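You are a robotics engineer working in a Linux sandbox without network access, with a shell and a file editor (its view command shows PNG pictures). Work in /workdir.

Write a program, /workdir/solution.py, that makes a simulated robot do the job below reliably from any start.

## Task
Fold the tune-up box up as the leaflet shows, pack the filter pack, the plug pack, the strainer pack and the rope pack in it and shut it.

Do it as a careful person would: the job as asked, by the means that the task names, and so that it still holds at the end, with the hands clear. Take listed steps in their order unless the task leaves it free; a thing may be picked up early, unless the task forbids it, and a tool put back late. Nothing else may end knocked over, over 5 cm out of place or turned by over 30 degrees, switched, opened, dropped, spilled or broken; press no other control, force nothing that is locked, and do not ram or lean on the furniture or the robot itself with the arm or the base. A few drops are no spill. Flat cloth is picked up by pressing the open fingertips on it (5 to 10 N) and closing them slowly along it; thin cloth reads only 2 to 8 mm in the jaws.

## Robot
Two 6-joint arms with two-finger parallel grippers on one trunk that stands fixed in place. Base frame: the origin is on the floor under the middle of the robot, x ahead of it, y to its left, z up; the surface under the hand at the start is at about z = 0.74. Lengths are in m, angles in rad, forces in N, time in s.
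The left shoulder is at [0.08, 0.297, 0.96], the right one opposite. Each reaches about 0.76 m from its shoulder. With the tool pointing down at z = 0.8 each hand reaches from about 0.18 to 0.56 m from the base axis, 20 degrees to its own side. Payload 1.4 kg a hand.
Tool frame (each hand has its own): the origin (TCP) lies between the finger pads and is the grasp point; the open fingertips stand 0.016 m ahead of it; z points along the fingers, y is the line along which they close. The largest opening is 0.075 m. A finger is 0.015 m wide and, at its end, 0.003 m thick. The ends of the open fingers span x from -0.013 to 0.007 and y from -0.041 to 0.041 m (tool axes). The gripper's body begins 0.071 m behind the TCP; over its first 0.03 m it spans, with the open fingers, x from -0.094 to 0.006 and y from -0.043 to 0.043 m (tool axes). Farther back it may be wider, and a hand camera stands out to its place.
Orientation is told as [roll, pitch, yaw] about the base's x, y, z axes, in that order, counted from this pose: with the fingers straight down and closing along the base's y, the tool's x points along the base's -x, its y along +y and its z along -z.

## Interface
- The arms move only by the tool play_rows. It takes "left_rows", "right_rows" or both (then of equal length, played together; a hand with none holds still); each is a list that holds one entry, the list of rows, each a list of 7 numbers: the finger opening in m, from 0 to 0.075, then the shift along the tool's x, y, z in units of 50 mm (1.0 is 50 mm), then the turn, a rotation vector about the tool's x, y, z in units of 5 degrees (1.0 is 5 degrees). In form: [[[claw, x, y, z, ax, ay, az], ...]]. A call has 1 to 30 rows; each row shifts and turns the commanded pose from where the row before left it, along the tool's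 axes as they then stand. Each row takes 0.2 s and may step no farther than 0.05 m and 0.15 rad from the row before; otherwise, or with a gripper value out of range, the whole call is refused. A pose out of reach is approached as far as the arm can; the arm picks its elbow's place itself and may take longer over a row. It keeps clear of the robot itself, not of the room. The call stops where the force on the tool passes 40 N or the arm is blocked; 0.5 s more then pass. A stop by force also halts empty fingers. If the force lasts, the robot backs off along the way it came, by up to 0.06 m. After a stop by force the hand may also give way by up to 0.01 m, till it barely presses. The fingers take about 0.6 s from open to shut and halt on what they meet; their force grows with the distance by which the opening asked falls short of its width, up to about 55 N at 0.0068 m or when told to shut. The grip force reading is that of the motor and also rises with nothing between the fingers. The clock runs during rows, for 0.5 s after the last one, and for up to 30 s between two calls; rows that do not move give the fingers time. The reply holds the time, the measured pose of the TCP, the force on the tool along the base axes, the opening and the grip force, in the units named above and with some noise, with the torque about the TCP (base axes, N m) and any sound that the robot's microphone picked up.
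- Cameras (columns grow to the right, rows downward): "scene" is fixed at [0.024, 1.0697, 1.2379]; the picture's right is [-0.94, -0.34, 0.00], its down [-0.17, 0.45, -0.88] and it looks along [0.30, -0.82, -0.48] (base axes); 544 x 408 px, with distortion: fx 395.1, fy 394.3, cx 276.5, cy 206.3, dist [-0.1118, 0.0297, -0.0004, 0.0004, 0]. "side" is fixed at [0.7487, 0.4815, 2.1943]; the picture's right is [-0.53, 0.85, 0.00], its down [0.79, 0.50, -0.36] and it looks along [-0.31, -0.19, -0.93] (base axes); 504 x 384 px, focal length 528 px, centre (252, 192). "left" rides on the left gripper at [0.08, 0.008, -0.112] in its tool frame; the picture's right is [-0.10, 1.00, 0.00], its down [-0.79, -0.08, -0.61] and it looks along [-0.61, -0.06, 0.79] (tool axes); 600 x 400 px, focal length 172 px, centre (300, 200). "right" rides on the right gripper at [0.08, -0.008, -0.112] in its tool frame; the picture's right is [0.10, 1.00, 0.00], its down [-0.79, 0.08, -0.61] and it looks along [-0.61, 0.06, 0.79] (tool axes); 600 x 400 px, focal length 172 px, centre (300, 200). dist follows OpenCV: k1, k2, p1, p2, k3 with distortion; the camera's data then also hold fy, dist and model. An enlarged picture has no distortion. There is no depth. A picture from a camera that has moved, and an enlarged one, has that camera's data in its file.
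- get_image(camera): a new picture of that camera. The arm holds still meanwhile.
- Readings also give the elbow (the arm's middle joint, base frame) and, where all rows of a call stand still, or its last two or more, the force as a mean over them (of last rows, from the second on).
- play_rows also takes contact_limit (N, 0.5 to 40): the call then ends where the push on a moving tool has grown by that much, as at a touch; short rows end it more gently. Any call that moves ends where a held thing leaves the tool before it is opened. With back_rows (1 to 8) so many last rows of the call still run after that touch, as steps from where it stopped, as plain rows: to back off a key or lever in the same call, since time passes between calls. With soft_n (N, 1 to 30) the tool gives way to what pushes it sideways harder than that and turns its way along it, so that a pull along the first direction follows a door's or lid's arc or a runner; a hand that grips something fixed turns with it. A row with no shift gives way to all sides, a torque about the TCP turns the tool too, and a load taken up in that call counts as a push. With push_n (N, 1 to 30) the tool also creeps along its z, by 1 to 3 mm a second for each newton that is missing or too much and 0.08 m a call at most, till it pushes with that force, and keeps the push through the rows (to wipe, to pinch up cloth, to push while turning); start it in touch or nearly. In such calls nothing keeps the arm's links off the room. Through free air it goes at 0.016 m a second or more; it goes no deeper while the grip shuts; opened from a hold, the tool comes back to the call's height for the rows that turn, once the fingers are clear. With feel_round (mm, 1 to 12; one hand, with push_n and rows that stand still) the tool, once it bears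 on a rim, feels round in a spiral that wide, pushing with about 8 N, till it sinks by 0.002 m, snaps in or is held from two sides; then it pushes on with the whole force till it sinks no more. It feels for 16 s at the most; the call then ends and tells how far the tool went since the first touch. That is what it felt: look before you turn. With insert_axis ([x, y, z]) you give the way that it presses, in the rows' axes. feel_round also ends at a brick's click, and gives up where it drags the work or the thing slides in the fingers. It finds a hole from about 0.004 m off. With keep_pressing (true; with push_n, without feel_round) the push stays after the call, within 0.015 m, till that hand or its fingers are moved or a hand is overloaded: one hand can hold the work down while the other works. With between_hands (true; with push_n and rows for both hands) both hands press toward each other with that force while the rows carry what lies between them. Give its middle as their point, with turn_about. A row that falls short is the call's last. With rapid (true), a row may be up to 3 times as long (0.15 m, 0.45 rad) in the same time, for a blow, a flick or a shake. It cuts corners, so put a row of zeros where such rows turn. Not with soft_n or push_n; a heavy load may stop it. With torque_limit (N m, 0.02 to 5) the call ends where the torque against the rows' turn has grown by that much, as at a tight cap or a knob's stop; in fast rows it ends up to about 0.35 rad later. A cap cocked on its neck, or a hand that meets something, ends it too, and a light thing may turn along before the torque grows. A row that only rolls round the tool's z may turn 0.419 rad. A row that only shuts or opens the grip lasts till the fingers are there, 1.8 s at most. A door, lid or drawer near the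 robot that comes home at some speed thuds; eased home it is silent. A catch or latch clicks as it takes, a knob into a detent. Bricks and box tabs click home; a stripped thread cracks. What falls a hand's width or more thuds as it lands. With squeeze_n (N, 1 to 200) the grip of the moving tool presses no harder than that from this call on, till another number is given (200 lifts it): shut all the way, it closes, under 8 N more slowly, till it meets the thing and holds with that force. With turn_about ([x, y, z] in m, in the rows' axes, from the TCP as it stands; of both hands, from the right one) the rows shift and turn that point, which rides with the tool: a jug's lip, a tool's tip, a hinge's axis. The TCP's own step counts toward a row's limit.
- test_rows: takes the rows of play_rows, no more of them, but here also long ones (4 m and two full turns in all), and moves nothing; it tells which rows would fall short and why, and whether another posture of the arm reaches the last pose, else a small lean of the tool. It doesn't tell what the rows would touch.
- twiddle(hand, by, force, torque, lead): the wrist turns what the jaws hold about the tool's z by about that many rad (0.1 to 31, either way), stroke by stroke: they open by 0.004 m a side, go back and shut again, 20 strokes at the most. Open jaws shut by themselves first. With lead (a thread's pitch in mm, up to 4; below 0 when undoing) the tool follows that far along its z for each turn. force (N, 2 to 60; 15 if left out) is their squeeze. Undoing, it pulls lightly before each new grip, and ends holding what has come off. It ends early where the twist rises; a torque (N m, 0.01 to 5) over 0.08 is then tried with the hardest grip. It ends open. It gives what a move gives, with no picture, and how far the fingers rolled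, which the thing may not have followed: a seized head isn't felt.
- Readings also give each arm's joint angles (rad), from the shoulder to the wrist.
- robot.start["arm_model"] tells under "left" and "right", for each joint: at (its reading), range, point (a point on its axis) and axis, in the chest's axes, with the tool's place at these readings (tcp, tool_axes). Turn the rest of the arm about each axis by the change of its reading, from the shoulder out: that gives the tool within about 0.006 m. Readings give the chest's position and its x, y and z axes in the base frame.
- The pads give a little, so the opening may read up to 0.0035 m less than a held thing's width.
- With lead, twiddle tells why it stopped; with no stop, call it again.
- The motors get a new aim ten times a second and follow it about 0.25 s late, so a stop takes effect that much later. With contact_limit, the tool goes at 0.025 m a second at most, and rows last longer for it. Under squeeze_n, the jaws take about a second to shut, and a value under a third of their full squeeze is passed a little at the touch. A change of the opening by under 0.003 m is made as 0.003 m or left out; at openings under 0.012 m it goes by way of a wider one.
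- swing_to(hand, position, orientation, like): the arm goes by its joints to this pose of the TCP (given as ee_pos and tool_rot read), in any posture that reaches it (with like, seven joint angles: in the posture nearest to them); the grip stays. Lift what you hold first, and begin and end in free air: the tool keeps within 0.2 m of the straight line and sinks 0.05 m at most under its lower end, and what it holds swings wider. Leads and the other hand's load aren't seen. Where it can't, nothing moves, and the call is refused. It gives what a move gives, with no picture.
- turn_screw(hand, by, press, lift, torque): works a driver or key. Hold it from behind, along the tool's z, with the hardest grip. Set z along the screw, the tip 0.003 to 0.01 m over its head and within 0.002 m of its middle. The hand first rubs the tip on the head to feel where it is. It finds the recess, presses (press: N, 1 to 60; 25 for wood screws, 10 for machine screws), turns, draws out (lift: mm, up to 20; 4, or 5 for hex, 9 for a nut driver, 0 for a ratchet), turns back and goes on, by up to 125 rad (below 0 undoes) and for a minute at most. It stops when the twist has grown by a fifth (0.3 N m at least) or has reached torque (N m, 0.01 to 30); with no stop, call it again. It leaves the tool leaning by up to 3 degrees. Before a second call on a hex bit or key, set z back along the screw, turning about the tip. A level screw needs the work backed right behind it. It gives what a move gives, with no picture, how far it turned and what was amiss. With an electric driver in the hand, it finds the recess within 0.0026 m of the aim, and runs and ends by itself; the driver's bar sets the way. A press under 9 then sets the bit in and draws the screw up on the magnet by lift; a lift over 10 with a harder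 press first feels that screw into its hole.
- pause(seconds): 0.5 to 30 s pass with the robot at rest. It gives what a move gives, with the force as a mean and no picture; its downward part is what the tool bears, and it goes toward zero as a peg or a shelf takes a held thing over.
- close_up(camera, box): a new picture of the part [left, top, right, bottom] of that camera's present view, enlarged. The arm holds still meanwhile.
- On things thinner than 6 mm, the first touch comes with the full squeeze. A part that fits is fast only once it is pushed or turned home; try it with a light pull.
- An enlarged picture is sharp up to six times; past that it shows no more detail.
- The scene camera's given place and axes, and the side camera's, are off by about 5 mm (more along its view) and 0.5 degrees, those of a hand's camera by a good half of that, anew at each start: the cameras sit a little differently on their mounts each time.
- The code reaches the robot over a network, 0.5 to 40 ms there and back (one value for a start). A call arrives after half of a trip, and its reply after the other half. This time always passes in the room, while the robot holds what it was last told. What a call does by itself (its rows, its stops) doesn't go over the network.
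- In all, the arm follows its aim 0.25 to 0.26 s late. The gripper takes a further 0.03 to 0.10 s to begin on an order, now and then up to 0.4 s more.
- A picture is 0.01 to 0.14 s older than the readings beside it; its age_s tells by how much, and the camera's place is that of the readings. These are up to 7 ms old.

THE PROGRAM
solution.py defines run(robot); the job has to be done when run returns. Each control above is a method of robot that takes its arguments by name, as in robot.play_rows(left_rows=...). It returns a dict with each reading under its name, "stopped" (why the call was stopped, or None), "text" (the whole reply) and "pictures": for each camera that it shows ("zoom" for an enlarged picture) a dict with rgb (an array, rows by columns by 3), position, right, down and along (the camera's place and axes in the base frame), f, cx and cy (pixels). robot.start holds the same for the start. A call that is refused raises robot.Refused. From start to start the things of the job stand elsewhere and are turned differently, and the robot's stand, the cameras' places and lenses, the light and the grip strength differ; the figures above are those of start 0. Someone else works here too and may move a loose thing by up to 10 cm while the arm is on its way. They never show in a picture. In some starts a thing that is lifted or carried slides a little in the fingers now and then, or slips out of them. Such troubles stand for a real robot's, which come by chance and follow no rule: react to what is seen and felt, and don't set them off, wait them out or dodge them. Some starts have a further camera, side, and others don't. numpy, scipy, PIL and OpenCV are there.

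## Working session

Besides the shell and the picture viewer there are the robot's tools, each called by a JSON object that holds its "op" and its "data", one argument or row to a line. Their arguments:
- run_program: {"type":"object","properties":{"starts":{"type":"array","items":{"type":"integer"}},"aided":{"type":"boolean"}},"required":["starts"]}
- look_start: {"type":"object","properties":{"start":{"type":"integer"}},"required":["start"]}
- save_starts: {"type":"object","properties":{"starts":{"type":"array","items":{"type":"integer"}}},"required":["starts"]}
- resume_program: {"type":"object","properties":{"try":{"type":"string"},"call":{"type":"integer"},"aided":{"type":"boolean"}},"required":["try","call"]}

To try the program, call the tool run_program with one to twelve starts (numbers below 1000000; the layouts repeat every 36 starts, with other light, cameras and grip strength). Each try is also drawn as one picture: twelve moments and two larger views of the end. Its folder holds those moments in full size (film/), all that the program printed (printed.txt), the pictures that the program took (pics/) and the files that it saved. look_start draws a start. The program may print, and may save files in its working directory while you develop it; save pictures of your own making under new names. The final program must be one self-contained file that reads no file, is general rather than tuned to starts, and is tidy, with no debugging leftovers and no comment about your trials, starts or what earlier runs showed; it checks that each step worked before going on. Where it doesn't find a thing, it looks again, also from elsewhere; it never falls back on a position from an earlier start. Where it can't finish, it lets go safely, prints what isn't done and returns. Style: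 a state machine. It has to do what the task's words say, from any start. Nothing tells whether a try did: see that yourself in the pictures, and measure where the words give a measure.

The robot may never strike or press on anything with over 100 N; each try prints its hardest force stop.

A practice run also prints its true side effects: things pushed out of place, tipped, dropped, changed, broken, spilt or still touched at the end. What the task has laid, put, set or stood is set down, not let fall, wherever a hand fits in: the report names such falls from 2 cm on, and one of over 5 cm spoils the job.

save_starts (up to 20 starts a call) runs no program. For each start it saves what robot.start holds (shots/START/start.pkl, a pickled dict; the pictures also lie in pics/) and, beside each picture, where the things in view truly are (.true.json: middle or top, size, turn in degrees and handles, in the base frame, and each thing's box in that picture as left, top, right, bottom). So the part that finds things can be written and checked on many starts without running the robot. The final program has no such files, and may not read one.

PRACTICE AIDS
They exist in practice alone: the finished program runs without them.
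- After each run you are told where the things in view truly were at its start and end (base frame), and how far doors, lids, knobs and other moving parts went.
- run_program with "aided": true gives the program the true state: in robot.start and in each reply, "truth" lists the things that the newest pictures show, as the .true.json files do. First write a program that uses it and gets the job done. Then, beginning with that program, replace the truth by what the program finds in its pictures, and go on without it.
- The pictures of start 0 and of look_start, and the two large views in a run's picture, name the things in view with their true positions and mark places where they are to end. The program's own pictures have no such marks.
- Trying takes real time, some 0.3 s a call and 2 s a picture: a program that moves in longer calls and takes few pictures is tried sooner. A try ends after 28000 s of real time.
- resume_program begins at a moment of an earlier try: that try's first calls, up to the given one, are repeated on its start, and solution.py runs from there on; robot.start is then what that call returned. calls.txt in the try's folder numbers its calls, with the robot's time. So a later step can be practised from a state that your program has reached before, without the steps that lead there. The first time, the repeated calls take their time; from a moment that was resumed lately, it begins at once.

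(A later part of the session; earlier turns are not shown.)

```bash
cd /workdir; cat src/f_plan.py src/e_rig.py
```

```text
from e_rig import *


# ---------------------------------------------------------------- keeping clear

FIXED_BALLS = np.array([(60, 300, 978, 60), (60, -300, 978, 60)] + [(-47, 0, z, 27) for z in range(950, 1400, 40)], float)
HAND_HULL = np.array([(x, y, -60, 22) for x in (-88, -45, -2) for y in (-54, 0, 54)]
                     + [(83, 0, -126, 29), (-40, 0, -148, 40), (0, -39, 7, 19), (0, 39, 7, 19)], float)


def panel_block(name, F):
    outline = PANELS[name][3]
    low, high = outline.min(0), outline.max(0)
    return F @ shift(*(low + high) / 2, CARD / 2), np.array([*(high - low) / 2, CARD / 2])


class Blocks:
    """Named cuboids, each a frame at its middle with half its size."""

    def __init__(self, blocks):
        self.blocks, self.names = blocks, list(blocks)
        self.back = np.array([inv(F) for F, _ in blocks.values()])
        self.half = np.array([half for _, half in blocks.values()])

    def gaps(self, balls):
        """The least distance of each cuboid from the balls."""
        local = balls[:, :3] @ self.back[:, :3, :3].transpose(0, 2, 1) + self.back[:, None, :3, 3]
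        out = np.abs(local) - self.half[:, None]
        away = np.linalg.norm(np.maximum(out, 0), axis=2) + np.minimum(out.max(2), 0)
        return (away - balls[:, 3]).min(1)

    def between(self, a, b):
        """The corners of the cuboids that may stand between two points, by name."""
        sides = [np.sign(p) * (np.abs(p) > self.half) for p in (self.back[:, :3] @ (*point, 1) for point in (a, b))]
        return {name: apply(F, CORNERS * half) for (name, (F, half)), both in zip(self.blocks.items(), sides[0] * sides[1])
                if both.max() < 1}


TRUNK = Blocks({"plate": PLATE})


def ball_gap(a, b):
    return (distance.cdist(a[:, :3], b[:, :3]) - a[:, 3:] - b[:, 3]).min()


def body_gap(T, joints):
    """How far an arm is from where the robot stops it short of its own body."""
    balls = np.vstack([np.c_[apply(T, HAND_HULL[:, :3]), HAND_HULL[:, 3]], arm_balls(T, joints)[len(PALM_BALLS):]])
    return min(TRUNK.gaps(balls)[0], ball_gap(balls, FIXED_BALLS))


def coarse_balls(hand, T, gap):
    return np.vstack([arm_balls(T, posture(hand, T)[2]), finger_balls(T, gap)[::5]])


def leaning(tilt, toward, camera):
    """Tool orientation that leans from the vertical toward one heading, with the camera toward another."""
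    return rot(rot(Z, toward) @ Y, tilt) @ aim(-Z, rot(Z, camera) @ X)


def leanings(tilts):
    return [(tilt, leaning(tilt, toward, camera)) for tilt in tilts for camera in range(0, 360, 30)
            for toward in (range(0, 360, 45) if tilt else (0,))]


class Room(Rig):
    """Knows what stands where, and finds ways for the arms."""

    def __init__(self, robot):
        super().__init__(robot)
        self.random = np.random.default_rng(0)
        self.fussiness = 0.0

    def blocks(self, angles=None):
        frames = self.estimate.frames(changes=angles)
        packed = {name: (frames["floor"] @ F, half) for name, (F, half) in self.packed.items()}
        return Blocks({**{name: panel_block(name, F) for name, F in frames.items()}, **self.things, **packed})

    def joint_room(self, hand, T):
        """How far a true pose is from the arm's limits and from the robot's own body."""
        reading = self.estimate.reading(hand, T)
        _, margin, joints = posture(hand, reading)
        return min(margin, body_gap(reading, joints) - 5)

    def room(self, hand, T, gap, blocks, touched=()):
        """The least distance from the things in the room; the fingers may touch those named."""
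        body, fingers = arm_balls(T, posture(hand, T)[2]), finger_balls(T, gap)
        free = [name not in touched for name in blocks.names]
        gaps = [blocks.gaps(body).min(), blocks.gaps(fingers)[free].min(initial=99.0),
                (body[:, 2] - body[:, 3]).min() - TABLE_Z]
        if "table" not in touched:
            gaps.append((fingers[:, 2] - fingers[:, 3]).min() - TABLE_Z)
        return min(gaps)

    def ease(self, hand, poses, gap, touched, blocks, enough=15.0):
        """How comfortably a hand passes through poses; below zero it can't."""
        least = enough
        for T, around in zip(poses, blocks if isinstance(blocks, list) else itertools.repeat(blocks)):
            if posture(hand, T)[1] < -3:
                return -99.0
            least = min(least, self.joint_room(hand, T) - 5 - self.fussiness, self.room(hand, T, gap, around, touched))
            if least < 0:
                return -99.0
        return least

    def best(self, rated, what):
        score, choice = max(rated, key=lambda option: option[0], default=(-99.0, None))
        self.note(f"#best {what}: {score:.1f}")
        if score < -50:
            raise NoRoom("no room to " + what)
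        return choice

    def _way_checker(self, hand, ends, gap, load):
        blocks = self.blocks()
        partner = coarse_balls(other(hand), self.where(other(hand)), self.hands.gap(other(hand)))

        def rooms(q):
            T, reading = self.estimate.tool_at(hand, q), true_pose(hand, q)
            _, margin, joints = posture(hand, reading)
            balls = np.vstack([arm_balls(T, joints), finger_balls(T, gap)[::5]])
            free = self.room(hand, T, gap, blocks)
            if load is not None:
                carried = np.c_[apply(T, load[:, :3]), load[:, 3]]
                free = min(free, blocks.gaps(carried).min(), TRUNK.gaps(carried)[0],
                           (carried[:, 2] - carried[:, 3]).min() - TABLE_Z)
                balls = np.vstack([balls, carried])
            return np.array([margin, body_gap(reading, joints), ball_gap(balls, partner), free])

        wanted = np.array([6.0, 14.0, 22.0, 25.0])
        at_ends = [(q, rooms(q) - 0.5) for q in ends]

        def is_free(q):
            needed = np.min([wanted] + [r + 0.8 * max(0.0, np.abs(q - end).max() - 2) for end, r in at_ends], axis=0)
            return bool(np.all(rooms(q) >= needed))
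        return is_free

    def _find_way(self, start, goal, is_free):
        """Joint waypoints from two random trees that grow toward each other."""
        def steps(a, b):
            return np.linspace(a, b, 2 + int(np.abs(b - a).max() / 2.5))[1:]

        def is_clear(a, b):
            return all(is_free(q) for q in self.random.permutation(steps(a, b)))

        def grow(tree, target):
            branch = min(tree, key=lambda nodes: np.linalg.norm(nodes[-1] - target))
            reached = list(itertools.takewhile(is_free, steps(branch[-1], target)))
            if not reached:
                return None
            tree += [branch + [q] for q in reached[::-1][::6]]
            return branch + [reached[-1]]

        if is_clear(start, goal):
            return [start, goal]
        trees = [[start]], [[goal]]
        for i in range(600):
            spread = np.array([25, 25, 25, 25, 25, 40]) * self.random.uniform(0.2, 1.5)
            target = start + self.random.uniform() * (goal - start) + spread * self.random.normal(size=6)
            first = grow(trees[i % 2], np.clip(target, JOINT_LOW, JOINT_HIGH))
            second = first and grow(trees[1 - i % 2], first[-1])
            if second and np.allclose(first[-1], second[-1]):
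                way = (first + second[-2::-1])[::1 - 2 * (i % 2)]
                for _ in range(25):
                    a, b = sorted(self.random.integers(len(way) - 1, size=2))
                    p, q = (way[k] + self.random.uniform() * (way[k + 1] - way[k]) for k in (a, b))
                    if a < b and is_clear(p, q):
                        way = way[:a + 1] + [p, q] + way[b + 1:]
                return way
        raise Trouble("no free way for the arm")

    def travel(self, hand, T, grip=None, load=None, speed=200.0):
        """Goes to a true pose round everything known; a load is given as balls in the tool frame."""
        self.rebase(hand)
        start = posture(hand, self.hands.told[hand])[0]
        goal, margin, _ = posture(hand, self.estimate.reading(hand, T))
        if margin < 1:
            raise Trouble("a pose is out of the arm's reach")
        gap = max(self.hands.gap(hand), grip or 0.0)
        way = self._find_way(start, goal, self._way_checker(hand, (start, goal), gap, load))
        along = np.r_[0, np.cumsum([np.abs(b - a).max() + 1e-6 for a, b in zip(way, way[1:])])]
        marks = np.linspace(0, along[-1], 2 + int(along[-1] / 4.5))[1:]
        joints = np.column_stack([np.interp(marks, along, column) for column in np.transpose(way)])
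        stopped = self.hands.go(hand, *[true_pose(hand, q) for q in joints], grip=grip, speed=speed, turn=40, settle=1)
        if stopped:
            raise Trouble("the arm was stopped on its way: " + stopped)

    def park(self, hand):
        """Takes a hand to its own side, out of the other one's way."""
        T = frame(TOOL_DOWN, (250, 390 * side_of(hand), 930))
        if apart(self.where(hand), T)[0] > 40:
            self.travel(hand, T)
from d_see import *


# ---------------------------------------------------------------- hands and eyes together

PLATE = shift(32, 0, 828), np.array([122.0, 441.0, 30.0])          # the trunk's plate: its middle and half size


def other(hand):
    return HANDS[hand == "left"]


class Rig:
    """Moves the hands in true coordinates and keeps the estimate up to date."""

    def __init__(self, robot):
        self.hands = Hands(robot)
        self.estimate = Estimate()
        self.things = {}                # name -> (pose, half size) of what stands on the table
        self.packed = {}                # the same for what lies in the box, relative to the box
        self.held = None                # hand, pack, and the tool's pose in the pack's frame
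        self.gains = {}

    def carries(self, hand):
        return self.held is not None and self.held[0] == hand

    def where(self, hand):
        return self.estimate.tool(hand, self.hands.pose(hand))

    def aimed(self, hand):
        return self.estimate.tool(hand, self.hands.told[hand])

    def pushing(self, hand, T, force, point):
        """The aim at which the soft joints, held back at a pose, make a point of the tool exert a force."""
        q = posture(hand, self.estimate.reading(hand, T))[0]
        return self.estimate.tool_at(hand, q + joint_give(hand, q, point) @ force)

    def move(self, paths, **options):
        readings = {h: [self.estimate.reading(h, T) for T in path] for h, path in paths.items()}
        if any(posture(h, T)[1] < 1 for h, path in readings.items() for T in path):
            raise Trouble("a pose is out of the arm's reach")
        stopped = self.hands.move(readings, **options)
        if stopped and "left the tool" not in stopped and "contact_limit" not in options:
            raise Trouble("the arm was stopped: " + stopped)
        return stopped

    def go(self, hand, *poses, grip=None, **options):
        return self.move({hand: poses}, grips=None if grip is None else {hand: grip}, **options)

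    def rebase(self, hand):
        """Takes the pose of a free hand as its command, which pushing lets drift."""
        self.hands.told[hand] = self.hands.pose(hand)

    def rise(self, hand, height):
        """Takes a hand straight up, as far as the arm allows."""
        poses = (shift(0, 0, h) @ self.where(hand) for h in np.linspace(height, 0, 12))
        self.go(hand, *itertools.islice((T for T in poses if posture(hand, self.estimate.reading(hand, T))[1] > 2), 1), speed=100,
                settle=1)
        self.rebase(hand)

    def lower(self, hand, T):
        """Lowers a hand toward a pose; returns whether it came to bear on something on the way.

        The joints' friction can feign a touch, so each one is tried with a slight push."""
        for _ in range(5):
            if not self.go(hand, T, settle=1, contact_limit=10):
                return False
            self.go(hand, shift(0, 0, -4) @ self.where(hand), speed=25, settle=1)
            self.note("#tried", hand)
            if self.hands.force(hand)[2] > 4.5:
                break
        return True

    def home_in(self, hand, T, within=1.2, **options):
        """Brings a free hand to a pose, making up for what the soft joints fall short."""
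        self.go(hand, T, **{"speed": 80.0, "settle": 1, **options})
        for _ in range(3):
            short = apply(self.where(hand), TIP * Z) - apply(T, TIP * Z)
            if np.linalg.norm(short) < within or np.linalg.norm(self.hands.force(hand)) > 12:
                break
            self.rebase(hand)
            self.go(hand, T, settle=1)

    def robot_parts(self, without_camera_of=None):
        parts = [apply(PLATE[0], CORNERS * (PLATE[1] + (10, 4, 0))), rod((0, 0, 300), (0, 0, 840), 75)]
        for hand in HANDS:
            T = self.where(hand)
            parts.append(rod(arm_base(hand) - 110 * Z, arm_base(hand), 55))
            own = gripper_parts(hand, self.hands.gap(hand))
            parts += [apply(T, p) for p in (own[:-2] if hand == without_camera_of else own)] + arm_parts(hand, T)
        return parts

    def prepare(self, camera, picture):
        view = View(camera, picture)
        if camera in HANDS:
            self.estimate.arm_moved(camera, view.given @ inv(camera_mount(camera)))
        view.pose = self.estimate.camera(view)
        grow = 2 * int(np.clip(view.f[0] / 130, 5, 14)) + 1
        view.robot = cv2.dilate(silhouette(view, self.robot_parts(camera)), np.ones((grow, grow), np.uint8))
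        things = silhouette(view, [apply(F, CORNERS * (half + 5)) for F, half in self.things.values()])
        view.hidden = (view.robot | things).astype(np.float32)
        view.box = cv2.dilate(silhouette(view, panel_slabs(self.estimate.frames())), np.ones((grow, grow), np.uint8))
        if camera not in self.gains:
            self.gains[camera] = colour_gains(view)
        view.rgb = np.clip(view.rgb * self.gains[camera], 0, 255).astype(np.uint8)
        smooth = cv2.GaussianBlur(view.rgb.astype(np.float32) / 255, (0, 0), 0.6)
        view.hsv = cv2.cvtColor(smooth, cv2.COLOR_RGB2HSV).transpose(2, 0, 1)
        view.card = card_likeness(view.rgb)
        view.warm = view.rgb[..., 0].astype(np.float32) - view.rgb[..., 2]
        return view

    def view(self, camera, around=None):
        """A new picture; enlarged to hold the given points, if any."""
        if around is None:
            return self.prepare(camera, self.hands.picture(camera))
        whole = View(camera, self.hands.robot.start["pictures"][camera])
        pose = self.estimate.camera(whole) if camera not in HANDS else self.where(camera) @ camera_mount(camera)
        pixels = whole.project(around, pose)
        low = np.clip(pixels.min(0), 0, np.array(whole.size) - 40)
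        high = np.clip(pixels.max(0), low + 39, whole.size)
        return self.prepare(camera, self.hands.picture(camera, [*low, *high]))
```

```bash
cd /workdir; sed -n 1,330p src/g_fold.py
```

```text
from f_zeyes import *


# ---------------------------------------------------------------- folding

TIP_POINT = np.array([1.0, 0.0, TIP])
TIP_CORNERS = cuboid((-6, 6), (-3, 3), (0,))
EVERYTHING = ("table", *PANELS)
FLAT = 6.0
STEEP = 39.0
HOVER = 6.0
EAR_PEAK = 148.0
FORK_ANGLE = 85.0
ARMS_APART = 20.0
BACK_AT_REST = 39.0
LOCKED = {"front": 90, "ridge": 80, "inner": 99, "near side": 90, "far side": 90, "near front ear": 90, "far front ear": 90}
SIDES = ("near side", "far side")
PULLING_SPOTS = ((0, 166, 70, 0), (8, 161, 70, 0), (10, 166, -40, 0), (14, 157, 70, 0), (18, 157, -70, 0))    # cost, place
STATIONS = list(itertools.product(range(320, 521, 20), range(-50, 151, 25), range(-30, 31, 10)))

# The inner fingertip's way round the front crease: its place and its push (inward, upward), the hand's outward
# lean and its opening. It spirals inward, so that the front wall stays short of upright and doesn't crush the ears.
FRONT_SWEEP = ((-124, 4, 0, 0, 35, 0), (-107, 3, 2, 0, 35, 0), (-100, 18, 2, 0, 35, 0), (-88, 38, 2, 0, 35, 0),
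               (-72, 59, 2, 0, 35, 10), (-43, 82, 2, 0, 35, 30), (-10, 94, 2, -1, 35, 48), (20, 93, 1.5, -2, 35, 56),
               (37, 80, 0.5, -4, 30, 60), (42, 64, 0, -6, 22, 60), (39, 52, -1, -7, 15, 54), (35, 42, -2, -7, 9, 48),
               (30, 33, -3, -6, 4, 42), (23, 25, -3, -4, 0, 34), (13, 19, -2, -2, 0, 21))
PALM_EDGE = np.array([-94.0, 0.0, -71.0])


def outward_of(crease):
    """The way from a crease to its panel's free edge, in the flat blank."""
    return np.cross(Z, PANELS[crease][2])


def width_of(crease):
    _, point, _, outline = PANELS[crease]
    return 58.3 if crease == "ridge" else ((outline - point[:2]) @ outward_of(crease)[:2]).max()


def spot_on(crease, along, out):
    """A point of the flat blank's underside, so far along a crease and out from it."""
    _, point, axis, _ = PANELS[crease]
    return (point + along * np.abs(axis) + out * outward_of(crease)) * (1, 1, 0)


class Straddle:
    """Open fingers astride a crease: the inner one stands on the flat card, the outer one beyond the free edge."""

    def __init__(self, estimate, hand, crease, along, side, pitch):
        self.estimate, self.hand, self.crease = estimate, hand, crease
        self.along, self.side, self.pitch = along, side, pitch
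        self.place()

    def place(self):
        """Lays out the inner fingertip's spot: by the crease for a low panel, else as far from it as may be."""
        parent, _, axis, _ = PANELS[self.crease]
        F = self.estimate.frames()[parent]
        angles = self.estimate.angles()
        self.angle = angles[self.crease] + angles["inner"] * (self.crease == "ridge")
        self.width = width_of(self.crease)
        span = self.width * cosd(0.88 * self.angle) + 5.5
        self.inset = 7.0 if self.angle < FLAT else 4.0 if self.angle < STEEP else min(0.85 * self.width, OPEN - span)
        self.gap = span + self.inset if self.angle < STEEP else OPEN
        self.point = apply(F, spot_on(self.crease, self.along, -self.inset) + CARD * Z)
        self.axis, self.out = F[:3, :3] @ axis, F[:3, :3] @ outward_of(self.crease)
        self.upright = aim(-Z, self.side * self.axis) @ rot(Y, self.pitch)
        self.outer_point = self.point + self.gap * self.out

    def inner_tip(self, gap):
        x = np.interp(self.pitch, (-5, 5), (-5, 7))
        return np.array([x, -np.sign(self.upright[:, 1] @ self.out) * gap / 2, TIP])

    def pose(self, roll, gap=None, height=0.0):
        return tip_pose(rot(self.axis, roll) @ self.upright, self.point + height * Z, self.inner_tip(gap or self.gap))

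    def stand_at(self, T, gap):
        """Takes over the spot where the inner fingertip really stands."""
        self.point = apply(T, self.inner_tip(gap))

    def stuck_gap(self, roll, first_roll=0.0):
        """The opening at a roll, while the free edge keeps the place on the outer pad that it had at first."""
        across = self.width * sind(self.angle - first_roll) + self.inset * (sind(roll) - sind(first_roll)) - CARD
        return self.inset * cosd(roll) + math.sqrt(max(self.width ** 2 - across ** 2, 0))


class Folder(Eyes):
    """Folds the blank."""

    holder = None                       # the hand that last held the blank down
    caution = 0.0                       # what a plan has to have to spare; more after a trouble

    # -- choosing postures

    def low_panels(self):
        """The table and the panels that lie on it."""
        return ["table"] + [name for name, slab in zip(PANELS, panel_slabs(self.estimate.frames()))
                            if slab[:, 2].max() < TABLE_Z + 14]

    def floor_holds(self, hand, spots, blocks):
        """Ways to hold the floor down with closed fingers, each as (ease, cost, pose)."""
        box, low, holds = self.estimate.box(), self.low_panels(), []
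        for (cost, spot), (tilt, R) in itertools.product(spots, leanings((0, 15, 28))):
            if R[1, 2] * side_of(hand) < 0.01 and self.inland(apply(box, (*spot, 0))) > 15:
                T = tip_pose(R, apply(box, (*spot, CARD)), TIP_POINT)
                holds.append((self.ease(hand, [T], 0, low, blocks), cost + 0.12 * tilt, T))
        return holds

    def plan_together(self, hand, jobs, holds, what):
        """Picks a hold for the other hand and, for each job, one of its ways (ease, cost, balls, details)."""
        jobs = [[way for way in ways if way[0] >= 0] for ways in jobs]
        rated = []
        for ease, cost, T in sorted((hold for hold in holds if hold[0] >= 0 and all(jobs)), key=lambda hold: hold[1] - hold[0]):
            if rated and max(score for score, _ in rated) > ease - cost - 2:
                break
            holder = coarse_balls(other(hand), T, 0)
            picks = []
            for ways in jobs:
                rooms = [min(ease, way[0], ball_gap(way[2], holder) - 12) for way in ways]
                picks.append(max(((room - way[1] if room >= 0 else -99.0, way[3]) for room, way in zip(rooms, ways)),
                                 key=lambda pick: pick[0], default=(-99.0, None)))
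            rated.append((min(score for score, _ in picks) - cost, (T, [details for _, details in picks])))
        return self.best(rated, what)

    def way_through(self, hand, poses, gaps, touched, blocks, cost, details):
        ease = self.ease(hand, poses, max(gaps), touched, blocks)
        balls = np.vstack([coarse_balls(hand, T, gap) for T, gap in zip(poses, gaps)]) if ease >= 0 else None
        return ease, cost, balls, details

    # -- holding the blank down

    def press(self, hand, R, point, force, **options):
        """Turns the tool about the point where it touches, and presses down there."""
        T = tip_pose(R, apply(self.where(hand), point), point)
        return self.go(hand, self.pushing(hand, T, -force * Z, point), **{"speed": 60.0, "settle": 1, **options})

    def bear_down(self, hand, T, force, point=TIP_POINT, within=1.5):
        """Sets a point of the fingers down at a pose, feels the touch and presses."""
        self.home_in(hand, shift(0, 0, HOVER + 4) @ T, within=within)
        free = np.clip(self.hands.force(hand)[2], 0, 4)
        for depth in (-3, 0, 3, 6, 9):
            self.go(hand, shift(0, 0, -depth) @ T, speed=25, settle=1)
            if self.hands.force(hand)[2] > 4.5 + free:
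                break
        else:
            raise Trouble("the fingers found nothing to press on")
        self.note(f"#touched {depth}", hand)
        self.press(hand, T[:3, :3], point, force + 0.3 * (force - self.hands.force(hand)[2]))
        self.note("#pressed", hand)

    def hold_down(self, hand, T):
        self.bear_down(hand, self.hover_over(hand, T, 60, 0), 17, within=4)
        self.holder = hand
        self.note("#hold", hand)

    def lift_off(self, hand, height=60.0, gap=None):
        """Stops pressing, opens if asked to, and rises from where the hand really is."""
        T = shift(0, 0, 3) @ self.where(hand)
        self.go(hand, T, speed=120, settle=1)
        if gap is not None:
            self.hands.set_grip(hand, gap, squeeze_n=200)
        self.rise(hand, height)

    # -- folding a panel up with one hand

    def plan_straddle(self, crease, hands=HANDS):
        """A steeply pitched hand loses an edge more easily; after a trouble it is the last resort, and the choice varies."""
        blocks, rated = self.blocks(), []
        pitches = (-10, 0, 10) if self.caution and self.fussiness else (-20, -10, 0, 10, 20)
        middle, span = (237, 25) if "wing" in crease else (0, 20 if crease == "ridge" else 50)
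        for hand, side, pitch, along in itertools.product(hands, (-1, 1), pitches, (-span, 0, span)):
            p = Straddle(self.estimate, hand, crease, middle + along, side, pitch)
            footing = min(self.inland(p.point) - 12, abs(self.inland(p.outer_point)) - 10 if p.angle < FLAT else 99)
            if footing > self.fussiness:
                poses = [p.pose(0, OPEN, 70), p.pose(-3, height=35), p.pose(-3, height=-8), p.pose(43, 62), p.pose(37, 13)]
                detour = apart(self.where(hand), p.pose(0))[1]
                rated.append((self.ease(hand, poses, OPEN, EVERYTHING, blocks, 20) - 0.25 * abs(pitch) - 0.02 * abs(along)
                              - 0.03 * detour + self.random.uniform(0, self.caution), p))
        return self.best(rated, "fold the " + crease)

    def roll_through(self, p, stages, force, grip=None, **options):
        """Takes the hand through (roll, opening) stages while its inner fingertip keeps pressing."""
        p.stand_at(self.where(p.hand), self.hands.gap(p.hand))
        aims = [self.pushing(p.hand, p.pose(roll, gap), -force * Z, p.inner_tip(gap)) for roll, gap in stages]
        self.go(p.hand, *aims, grip=grip or [gap for _, gap in stages], **{"speed": 45.0, "turn": 20.0, **options})
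        self.note(f"#roll {stages[-1][0]}", p.hand)

    def level(self, p):
        """Rolls a hand that stands on its outer fingertip until the inner one bears most of the load."""
        aimed, middle = self.aimed(p.hand), apply(self.where(p.hand), p.inner_tip(0))
        for roll in np.arange(0.4, 6, 0.4):
            if np.dot(self.hands.reply[p.hand + "_wrist_torque"], p.axis) < 0:
                return
            self.go(p.hand, turn_about(middle, p.axis, roll) @ aimed, settle=1)
            self.note(f"#level {roll:.1f} lever {1000 * np.dot(self.hands.reply[p.hand + '_wrist_torque'], p.axis) / self.hands.force(p.hand)[2]:.0f}")

    def prise(self, p):
        """Stands the outer finger on the table, squeezes the edge of a flat panel and rolls it up."""
        self.bear_down(p.hand, p.pose(-4.5), 22, p.inner_tip(-p.gap))
        self.level(p)
        missing = np.clip(22 - self.hands.force(p.hand)[2], 0, 9)
        self.go(p.hand, self.pushing(p.hand, self.aimed(p.hand), -missing * Z, p.inner_tip(0)), settle=1)
        self.go(p.hand, grip=p.width - 3, settle=3, squeeze_n=13)
        self.note("#shut", p.hand)
        if self.hands.gap(p.hand) > p.width - 1.5:
            self.roll_up(p, 0.0)

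    def lever(self, p):
        """Takes a panel by its edge, which stands clear of the table or juts out over it."""
        roll = 0.0 if p.angle >= FLAT else -9.0
        self.bear_down(p.hand, p.pose(roll), 20, p.inner_tip(p.gap))
        self.roll_through(p, [(roll, p.stuck_gap(roll, roll))], 20, grip=0.55 * p.width, settle=3, squeeze_n=10)
        self.roll_up(p, roll)

    def roll_up(self, p, first_roll):
        """Rolls a panel up by its edge, which sticks to the outer finger, while the inner one is wedged in the crease.

        The wrist sinks from a roll of about ten degrees on, and the joints' friction then eats part of the push."""
        p.stand_at(self.where(p.hand), self.hands.gap(p.hand))
        extra = 0.0
        for roll in (roll for roll in (-3, 5, 10, 15, 20, 26, 33, 40) if roll > first_roll):
            force, gap = np.interp(roll, (5, 12), (22, 27)), min(self.hands.gap(p.hand), p.stuck_gap(roll, first_roll))
            push = -(force + extra) * Z - 3 * p.out
            self.go(p.hand, self.pushing(p.hand, p.pose(roll, gap), push, p.inner_tip(gap)), grip=0.55 * p.width,
                    squeeze_n=15, speed=45, turn=14)
            extra = np.clip(extra + np.clip(0.7 * (force - self.hands.force(p.hand)[2]), -5, 4), -6, 9)
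            self.note(f"#roll {roll}", p.hand)
        self.hands.pause(5)
        self.roll_through(p, [(39, self.hands.gap(p.hand) + 8)], 0, grip=self.hands.gap(p.hand) + 8, settle=1)
        self.roll_through(p, [(39, min(OPEN, p.width + p.inset + 6))], 0, squeeze_n=200)
        self.go(p.hand, self.where(p.hand) @ shift(0, 0, -25), speed=100)

    def clamp(self, p, fully):
        """Bends a raised panel over with the outer finger: to a right angle, or as far as it goes."""
        roll = 35.0 if fully else 16.0
        self.bear_down(p.hand, p.pose(0), 16, p.inner_tip(OPEN))
        parallel = p.inset * cosd(roll) + 5
        self.roll_through(p, [(0, 66), (9, 54), (min(roll, 18), 0.5 * (54 + parallel))], 16, squeeze_n=14)
        if fully:
            self.roll_through(p, [(roll, parallel)], 15)
            self.roll_through(p, [(roll, 13)], 15)
        self.hands.pause(10)
        self.note("held", p.hand)
        self.roll_through(p, [(roll, 48), (12, 68)], 8, squeeze_n=200)

    def bend(self, p):
        """One go at bending a panel farther over."""
        self.park(other(p.hand))
        self.travel(p.hand, p.pose(0, height=65), grip=p.gap)
        self.look(p.hand)
        p.place()
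        self.hands.set_grip(p.hand, p.gap, squeeze_n=200)
        self.disturbed(p.crease)
        if p.angle >= STEEP:
            self.clamp(p, fully=p.crease != "flap")
        elif p.angle >= FLAT or self.inland(p.outer_point) < 0:
            self.lever(p)
        else:
            self.prise(p)
        self.go(p.hand, shift(0, 0, 25) @ self.where(p.hand), p.pose(0, OPEN, 70), grip=OPEN, speed=100, settle=1,
                squeeze_n=200)
        self.rebase(p.hand)
        self.look(p.hand)

    # -- moving the blank

    def take_wall(self, hand, grasp, gap, squeeze):
        """Grips a wall by its faces, at a pose given relative to the floor."""
        self.travel(hand, self.estimate.frames()["floor"] @ grasp @ shift(0, 0, -45), grip=gap)
        self.look(hand)
        self.home_in(hand, self.estimate.frames()["floor"] @ grasp, within=2)
        self.hands.set_grip(hand, 0, squeeze_n=squeeze)
        self.note("#gripped", hand)
        if not 1.2 < self.hands.gap(hand) < 14:
            raise Trouble("the fingers missed the wall")

    def leeway(self, place):
        """How much room the blank, as it is folded now, would have at a place; below zero it doesn't fit."""
        move, frames = place @ inv(self.estimate.box()), self.estimate.frames()
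        shapes = [frames, self.estimate.frames(changes={"back": 0})] if self.tilt() else [frames]
        edges = apply(move, np.vstack([edge_points(shape) for shape in shapes]))
        middles = [apply(move @ frames[name], (0, v, 0)) for name, v in (("back", 110), (self.estimate.lying_on, 0))]
        return min(min(map(self.inland, middles)) - 75,
                   Blocks({"plate": PLATE, **self.things}).gaps(np.c_[edges, np.full(len(edges), 10.0)]).min())

    def plan_drag(self, goal):
        """Picks a hand and its grasp on a raised side wall, relative to the floor."""
        box, floor, angles, rated = self.estimate.box(), self.estimate.frames()["floor"], self.estimate.angles(), []
        if min(self.leeway(blend(box, goal, s)) for s in (1, 0.75, 0.5, 0.25)) < min(0, self.leeway(box)) - 2:
            raise NoRoom("something is in the blank's way")
        blocks, upright = self.blocks(), floor[:3, :3].T @ box[:3, :3]
        walls = [wall for wall in SIDES if angles[wall] > 28]
        for hand, wall, along, side, pitch in itertools.product(HANDS, walls, (-40, 0, 40), (-1, 1), (-20, 0, 20)):
            lean = 0.0 if angles[wall] > 60 else 80 - angles[wall]
            point = apply(panel_frames(angles)[wall], spot_on(wall, along, 28) + CARD / 2 * Z)
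            grasp = tip_pose(upright @ rot(PANELS[wall][2], -lean) @ aim(-Z, side * Y) @ rot(Y, pitch), point, TIP_POINT)
            poses = [floor @ grasp @ shift(0, 0, -45), floor @ grasp]
            ease = min(self.ease(hand, poses, 30, [*SIDES, *self.low_panels()], blocks),
                       *(self.joint_room(hand, blend(box, goal, s) @ inv(box) @ floor @ grasp) - 5 for s in (0.5, 1)))
            rated.append((ease - 0.1 * abs(pitch) - 0.3 * lean - 5 * (hand == "right") if ease >= 0 else -99, (hand, grasp)))
        return self.best(rated, "take hold of the blank")

    def drag(self, goal):
        """Takes a raised side wall by its faces and slides the blank to a new place."""
        hand, grasp = self.plan_drag(goal)
        self.park(other(hand))
        self.take_wall(hand, grasp, 36, 25)
        box = self.estimate.box()
        grasp = inv(box) @ self.where(hand)
        self.disturbed(*(SIDES if self.estimate.angles()["front"] < 60 else ()), drift=8)
        self.go(hand, *[blend(box, goal, s) @ grasp for s in np.linspace(0, 1, 6)[1:]], speed=90, turn=20, settle=2)
        self.home_in(hand, goal @ grasp, within=2)
        self.note("dragged", hand)
        self.estimate.move_box(self.where(hand) @ inv(grasp))
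        self.go(hand, self.where(hand), grip=30, settle=2, squeeze_n=200)
        self.go(hand, self.where(hand) @ shift(0, 0, -60), speed=120, settle=1)
        self.rebase(hand)
        self.look(hand)

    def plan_at(self, place, plan, fussiness):
        """Whether the blank could be moved to a place, and a step could be done there with something to spare."""
        here = self.estimate.box()
        try:
            self.plan_drag(place)
            self.estimate.move_box(place)
            self.plan_with(plan, fussiness)
            return True
        except NoRoom:
            return False
        finally:
            self.estimate.move_box(here)
```

```bash
cd /workdir; sed -n 330,620p src/g_fold.py
```

```text
            self.estimate.move_box(here)

    def plan_with(self, plan, fussiness):
        self.fussiness = fussiness
        try:
            return plan()
        finally:
            self.fussiness = 0.0

    def settle(self, plan, liked):
        """Returns a plan for a step. If there is no comfortable one here, the blank is first moved to a place that has one,
        as near as may be to one of the liked places (x, y, yaw)."""
        with contextlib.suppress(NoRoom):
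            return self.plan_with(plan, self.caution)
        places = sorted(STATIONS, key=lambda place: min(np.linalg.norm(np.subtract(place, p) / (20, 45, 10)) for p in liked))
        places = [place for place in (planar(*p, TABLE_Z) for p in places) if self.leeway(place) > 0]
        for fussiness, most in ((self.caution + 6, 30), (2, 200), (0, 200)):
            place = next((place for place in places[:most] if self.plan_at(place, plan, fussiness)), None)
            if place is not None:
                self.drag(place)
                break
        return plan()

    def stroke(self, hand, T, way, force):
        """Sets the closed fingertips down at a pose and draws them along, pressing lightly."""
        self.home_in(hand, shift(0, 0, HOVER) @ T, within=2)
        aims = [self.pushing(hand, shift(s * way) @ T, -force * Z, TIP_POINT) for s in np.linspace(0, 1, 5)]
        self.go(hand, aims[0], speed=25, settle=1)
        self.note("pressed", hand)
        self.go(hand, *aims[1:], speed=50, settle=1)
        self.note("pulled", hand)
        self.lift_off(hand)

    def pull_in(self):
        """Stands the fingertips on the table behind the flat blank and draws it nearer by its edge."""
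        box, blocks, rated = self.estimate.box(), self.blocks(), []
        length = min(max(box[0, 3] - 425, 40), self.inland(box[:3, 3]) - 125)
        way = -(length + 12) * box[:3, 0]
        if length < 15 or self.leeway(shift(way) @ box) < min(0, self.leeway(box)):
            raise NoRoom("no room to draw the blank nearer")
        for (cost, *spot), tilt, camera in itertools.product(PULLING_SPOTS, range(0, 61, 6), (0, -25, 25, -55, 55)):
            inward = heading(arm_base("left") - apply(box, spot))
            T = tip_pose(leaning(tilt, inward, inward + camera), apply(box, spot), (7, 0, TIP))
            ease = self.ease("left", [shift(0, 0, 50) @ T, T, shift(way) @ T], 0, EVERYTHING, blocks, 6)
            rated.append((ease - cost - 0.1 * tilt - 0.02 * abs(camera), inv(box) @ T))
        T = self.best(rated, "reach behind the blank")
        self.park("right")
        self.travel("left", shift(0, 0, 50) @ box @ T, grip=0)
        self.look("left")
        self.stroke("left", self.estimate.box() @ T, way, 5)
        self.estimate.move_box(shift(way * length / (length + 12)) @ self.estimate.box())
        self.disturbed(drift=15)
        self.look("left")

    # -- turning the ears in

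    def touching(self, R, angles, panel, spot):
        """The pose in which the closed fingers touch a panel's outer face at a spot, or else its free edge."""
        F = self.estimate.frames(changes=angles)[panel]
        normal = -F[:3, 2]
        T = tip_pose(R, apply(F, spot) - normal * (TIP_CORNERS @ R.T @ normal).min(), TIP_POINT)
        away = normal if normal[2] > 0.5 else unit(normal * (1, 1, 0))
        slab = Blocks({panel: panel_block(panel, F)})
        balls = finger_balls(T, 0)
        step = 0.0
        while (depth := -slab.gaps(balls + np.r_[step * away, 0])[0]) > 0.5:
            step += depth
        return shift(step * away) @ T

    def ear_pose(self, ear, R, angle):
        side = PANELS[ear][0]
        spot = spot_on(ear, np.sign(PANELS[side][1][0]) * 120, 45)
        return self.touching(R, {ear: angle, side: FORK_ANGLE}, ear, spot)

    def fork_poses(self, side, end):
        """Poses in which the fingers stand on the floor at one end of a side wall, with the wall between them."""
        _, point, axis, _ = PANELS[side]
        for along, camera, pitch in itertools.product((36, 48, 60), (-1, 1), (-32, -22, -12, 0, 12, 22, 32)):
            R = rot(axis, FORK_ANGLE - 90) @ aim(-Z, camera * Y) @ rot(Y, pitch)
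            tip = (np.interp(pitch, (-5, 5), (-5, 7)), 0, TIP)
            yield 0.1 * abs(pitch), self.estimate.box() @ tip_pose(R, (point[0], end * along, CARD), tip)

    def ear_ways(self, hand, ear):
        """Tool orientations to push an ear with."""
        side, angles, ways = PANELS[ear][0], (-20, 0, 35, 70, 110, EAR_PEAK), []
        blocks = [self.blocks({ear: max(a, 0), side: FORK_ANGLE}) for a in angles]
        touched = [ear, *self.low_panels()]
        for tilt, R in leanings((0, 14, 26)):
            if posture(hand, self.ear_pose(ear, R, 90))[1] > 5:
                poses = [self.ear_pose(ear, R, a) for a in angles]
                ways.append(self.way_through(hand, poses, [0] * len(poses), touched, blocks, 0.1 * tilt, R))
        return ways

    def hover_over(self, hand, T, height, grip):
        """Goes above a pose on the box and looks; returns the pose, corrected by what was seen."""
        on_box = inv(self.estimate.box()) @ T
        self.travel(hand, shift(0, 0, height) @ T, grip=grip)
        self.look(hand)
        return self.estimate.box() @ on_box

    def fork(self, hand, T):
        """Keeps a side wall upright between the fingers and presses the blank down."""
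        T = self.hover_over(hand, T, 72, 36)
        self.go(hand, shift(0, 0, 20) @ T, shift(0, 0, HOVER) @ T, grip=[36, 24], speed=70)
        self.hands.set_grip(hand, 5)
        self.bear_down(hand, T, 17, within=4)
        self.holder = hand
        self.note("#fork", hand)

    def push_ear(self, hand, ear, R):
        self.hover_over(hand, self.ear_pose(ear, R, self.estimate.angles()[ear] - 22), 50, 0)
        self.disturbed(ear, PANELS[ear][0])
        poses = [self.ear_pose(ear, R, a) for a in np.linspace(self.estimate.angles()[ear] - 22, EAR_PEAK, 9)]
        self.go(hand, *poses, speed=70, settle=1)
        self.note("peak", hand)
        self.hands.pause(8)
        back = [self.ear_pose(ear, R, a) for a in np.linspace(EAR_PEAK, 60, 4)[1:]]
        self.go(hand, *back, shift(0, 0, 50) @ back[-1], speed=100)

    def plan_back_ear(self, ear):
        side, touched = PANELS[ear][0], [PANELS[ear][0], *self.low_panels()]
        blocks = self.blocks({ear: EAR_PEAK, side: FORK_ANGLE})
        holds = [(self.ease("right", [T, shift(0, 0, 50) @ T], 30, touched, blocks), cost, T)
                 for cost, T in self.fork_poses(side, -1) if self.inland(apply(T, TIP_POINT)) > 4]
        ways = self.ear_ways("left", ear) if any(hold[0] >= 0 for hold in holds) else []
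        return self.plan_together("left", [ways], holds, "turn the " + ear + " in")

    def turn_back_ear(self, ear, hold, turns):
        """The right hand keeps the side wall from tipping in, which would jam the ear on the card below."""
        self.park("left")
        self.fork("right", hold)
        self.push_ear("left", ear, turns[0])
        self.lift_off("right", 70, gap=30)
        self.look("left")

    def plan_front_ear(self, ear):
        spots = [(0.04 * abs(u) + 0.04 * (60 - v), (u, v)) for u in (-35, 0, 35) for v in (20, 50)]
        ways = self.ear_ways("right", ear)
        holds = self.floor_holds("left", spots, self.blocks({ear: 140})) if any(way[0] >= 0 for way in ways) else []
        return self.plan_together("right", [ways], holds, "turn the " + ear + " in")

    def turn_front_ear(self, ear, hold, turns):
        """The back ears now prop the side walls, so the left hand only holds the floor."""
        self.park("right")
        self.hold_down("left", hold)
        self.push_ear("right", ear, turns[0])
        self.lift_off("left", 70)
        self.look("right")

    # -- rolling the front wall over

    def front_path(self):
        """Stages (pose, opening, push) in which the inner fingertip raises the front wall and wraps the inner wall
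        round the ears, while the outer finger comes to back the front wall."""
        box = self.estimate.box()
        return [(box @ tip_pose(rot(X, lean) @ aim(-Z, -X), (-40, w - 86.6, z), (1, gap / 2, TIP)), gap, box[:3, 1:3] @ push)
                for w, z, *push, lean, gap in FRONT_SWEEP]

    def palm_on_ridge(self):
        """The pose in which the fingers enclose the front wall and the palm's edge rests on it."""
        return self.estimate.box() @ tip_pose(rot(Y, 24) @ aim(-Z, -X), (68, -83.3, 57), PALM_EDGE)

    def plan_front(self):
        touched = ["front", "ridge", "inner", "near front ear", "far front ear", *self.low_panels()]
        blocks = self.blocks({"front": 90, "ridge": 90, "inner": 90})
        poses, gaps, _ = zip(*self.front_path())
        ease, cost, balls, _ = self.way_through("right", poses, gaps, touched, blocks, 0.0, None)
        if ease >= 0:
            ease = min(ease, self.joint_room("right", shift(0, 10, -10) @ self.palm_on_ridge()) - 14 - self.fussiness)
            balls = np.vstack([balls, coarse_balls("right", self.palm_on_ridge(), 13)]) + (0, 0, 0, 10)
        spots = [(0.1 * abs(u + 35), (u, v)) for u in (-35, -10) for v in (35, 55)]
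        return self.plan_together("right", [[(ease, cost, balls, None)]], self.floor_holds("left", spots, blocks),
                                  "roll the front wall over")[0]

    def sweep(self, path):
        """Follows the stages, makes up for the wrist giving way inward, and holds back where the load grows high."""
        hand, inward, aside, lowest = "right", self.estimate.box()[:3, 1], 0.0, -np.inf
        for T, gap, push in path:
            tip = (1, gap / 2, TIP)
            aimed = shift(aside * inward) @ self.pushing(hand, T, push, tip)
            aimed[2, 3] = max(aimed[2, 3], lowest)
            self.go(hand, aimed, grip=gap, settle=1, speed=50, turn=20, squeeze_n=20)
            self.note(f"sweep {aside:.0f} {ints(apply(inv(self.estimate.box()) @ self.where(hand), tip) + (0, 86.6, 0))}", hand)
            aside = np.clip(aside + 0.6 * (apply(T, tip) - apply(self.where(hand), tip)) @ inward, -10, 0)
            lowest = aimed[2, 3] - (30 - self.hands.force(hand)[2]) / 1.5

    def lock_front(self):
        """Presses the ridge down with the palm and works the inner wall to and fro until its tabs click in."""
        hand = "right"
        self.hands.set_grip(hand, 0, squeeze_n=25)
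        self.note("shut", hand)
        self.hands.set_grip(hand, 13, squeeze_n=200)
        T, inward = self.palm_on_ridge(), self.estimate.box()[:3, 1]
        T = shift(inward * ((apply(self.where(hand), TIP_POINT) - apply(T, TIP_POINT)) @ inward)) @ T
        self.go(hand, shift(0, 0, 8) @ T, speed=40, turn=15, settle=1)
        for depth in (0, 4, 8, 12):
            self.go(hand, shift(0, 0, -depth) @ T, speed=25, settle=1)
            self.note(f"down {depth}", hand)
            if self.hands.heard_click or self.hands.force(hand)[2] > 14:
                break
        force = 24.0
        for _ in range(8):
            for act in (lambda: self.press(hand, T[:3, :3], PALM_EDGE, force),
                        lambda: self.hands.set_grip(hand, 0, squeeze_n=30),
                        lambda: self.press(hand, T[:3, :3], PALM_EDGE, force + 3, grip=13, squeeze_n=200)):
                if self.hands.heard_click:
                    return
                act()
                self.note("work", hand)
            force = min(force + 3, 34)

    def roll_front(self, hold):
        """The wall counts as locked if the tabs clicked in and it is then seen to stay upright."""
        self.park("right")
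        self.hold_down("left", hold)
        self.travel("right", shift(0, 0, 50) @ self.front_path()[0][0], grip=0)
        self.look("right")
        path = self.front_path()
        self.disturbed("front", "ridge")
        self.hands.heard_click = False
        self.home_in("right", path[0][0], within=2)
        with contextlib.suppress(Trouble):
            self.sweep(path[1:])
            self.lock_front()
        if self.hands.heard_click:
            self.assume(LOCKED, 1.0)
            self.unsure = {"front"}
        self.go("right", shift(0, 0, 10) @ self.where("right"), grip=16, speed=60, squeeze_n=200)
        self.go("right", shift(0, 0, 10) @ self.front_path()[-1][0], speed=60, turn=20)
        self.lift_off("right", 60, gap=30 if self.hands.heard_click else 16)
        self.lift_off("left", 70)
        self.look("left")
        if self.hands.heard_click and self.estimate.angles()["front"] > 80:
            self.assume(LOCKED, 0.5)
            self.firm |= set(LOCKED)

    # -- folding the back wall up, with the lid on the table

    def tilt(self):
        return self.estimate.angles()["back"] if self.estimate.lying_on == "back" else 0.0

    def tipped(self, tilt):
        return {"lying on": "back", "back": tilt}

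    def plan_rock(self, tilts, heights):
        """Picks a grasp on a side wall, with the fingertips at one of the heights, that can follow the tilts."""
        stages, rated = (self.tilt(), *tilts), []
        floors = [self.estimate.frames(changes=self.tipped(tilt))["floor"] for tilt in stages]
        blocks = [self.blocks(self.tipped(tilt)) for tilt in (stages[0], *stages, stages[-1])]
        for u, v, z, side, pitch in itertools.product((-96.5, 96.5), (-25, 0, 25), heights, (-1, 1), range(0, 41, 4)):
            grasp = tip_pose(aim(-Z, side * Y) @ rot(Y, side * pitch), (u, v, z), TIP_POINT)
            poses = [F @ grasp for F in floors]
            poses = [poses[0] @ shift(0, 0, -45), *poses, poses[-1] @ shift(0, 0, -45)]
            rated.append((self.ease("left", poses, 20, SIDES, blocks, 4) - 0.4 * z, (grasp, tilts)))
        return self.best(rated, "tip the tray")

    def rock(self, grasp, tilts):
        """Takes the tray by a side wall and tips it about the back crease.

        At low tilts the crease is kept just off the table, since pressing it down would twist the wall in the fingers.
        It is set down before the fingers open, since the least drop would rock the tray back."""
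        hand = "left"
        self.park(other(hand))
        self.take_wall(hand, grasp, 30, 200)
        grasp = inv(self.estimate.frames()["floor"]) @ self.where(hand)
        pivot = apply(inv(grasp), PANELS["back"][1])
        self.disturbed(drift=8)
        for a, b in zip((self.tilt(), *tilts), tilts):
            floors = [shift(0, 0, np.interp(t, (0, 6, 40, 70), (2, 8, 8, 0)))
                      @ self.estimate.frames(changes=self.tipped(t))["floor"]
                      for t in np.linspace(a, b, 2 + int(abs(b - a) / 6))]
            self.go(hand, *[self.pushing(hand, F @ grasp, -2 * Z, pivot) for F in floors], speed=60, turn=18, settle=2)
            self.note(f"tilt {b}", hand)
            if self.hands.gap(hand) < 1:
                self.disturbed("back")
                raise Trouble("the wall slipped out of the fingers")
            if b > a:
                self.estimate.lying_on = "back"
                self.assume({"back": BACK_AT_REST}, 6.0)
                self.hands.pause(10)
        self.go(hand, self.estimate.frames(changes=self.tipped(tilts[-1]))["floor"] @ grasp, speed=15, settle=2)
        self.note("set", hand)
        self.go(hand, self.where(hand), grip=30, settle=2, squeeze_n=200)
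        self.note("opened", hand)
        self.go(hand, self.where(hand) @ shift(0, 0, -45), speed=100)
        self.rebase(hand)
        if tilts[-1] <= 0:
            self.estimate.lying_on = "floor"
            self.disturbed("back")
        self.look(hand)
```

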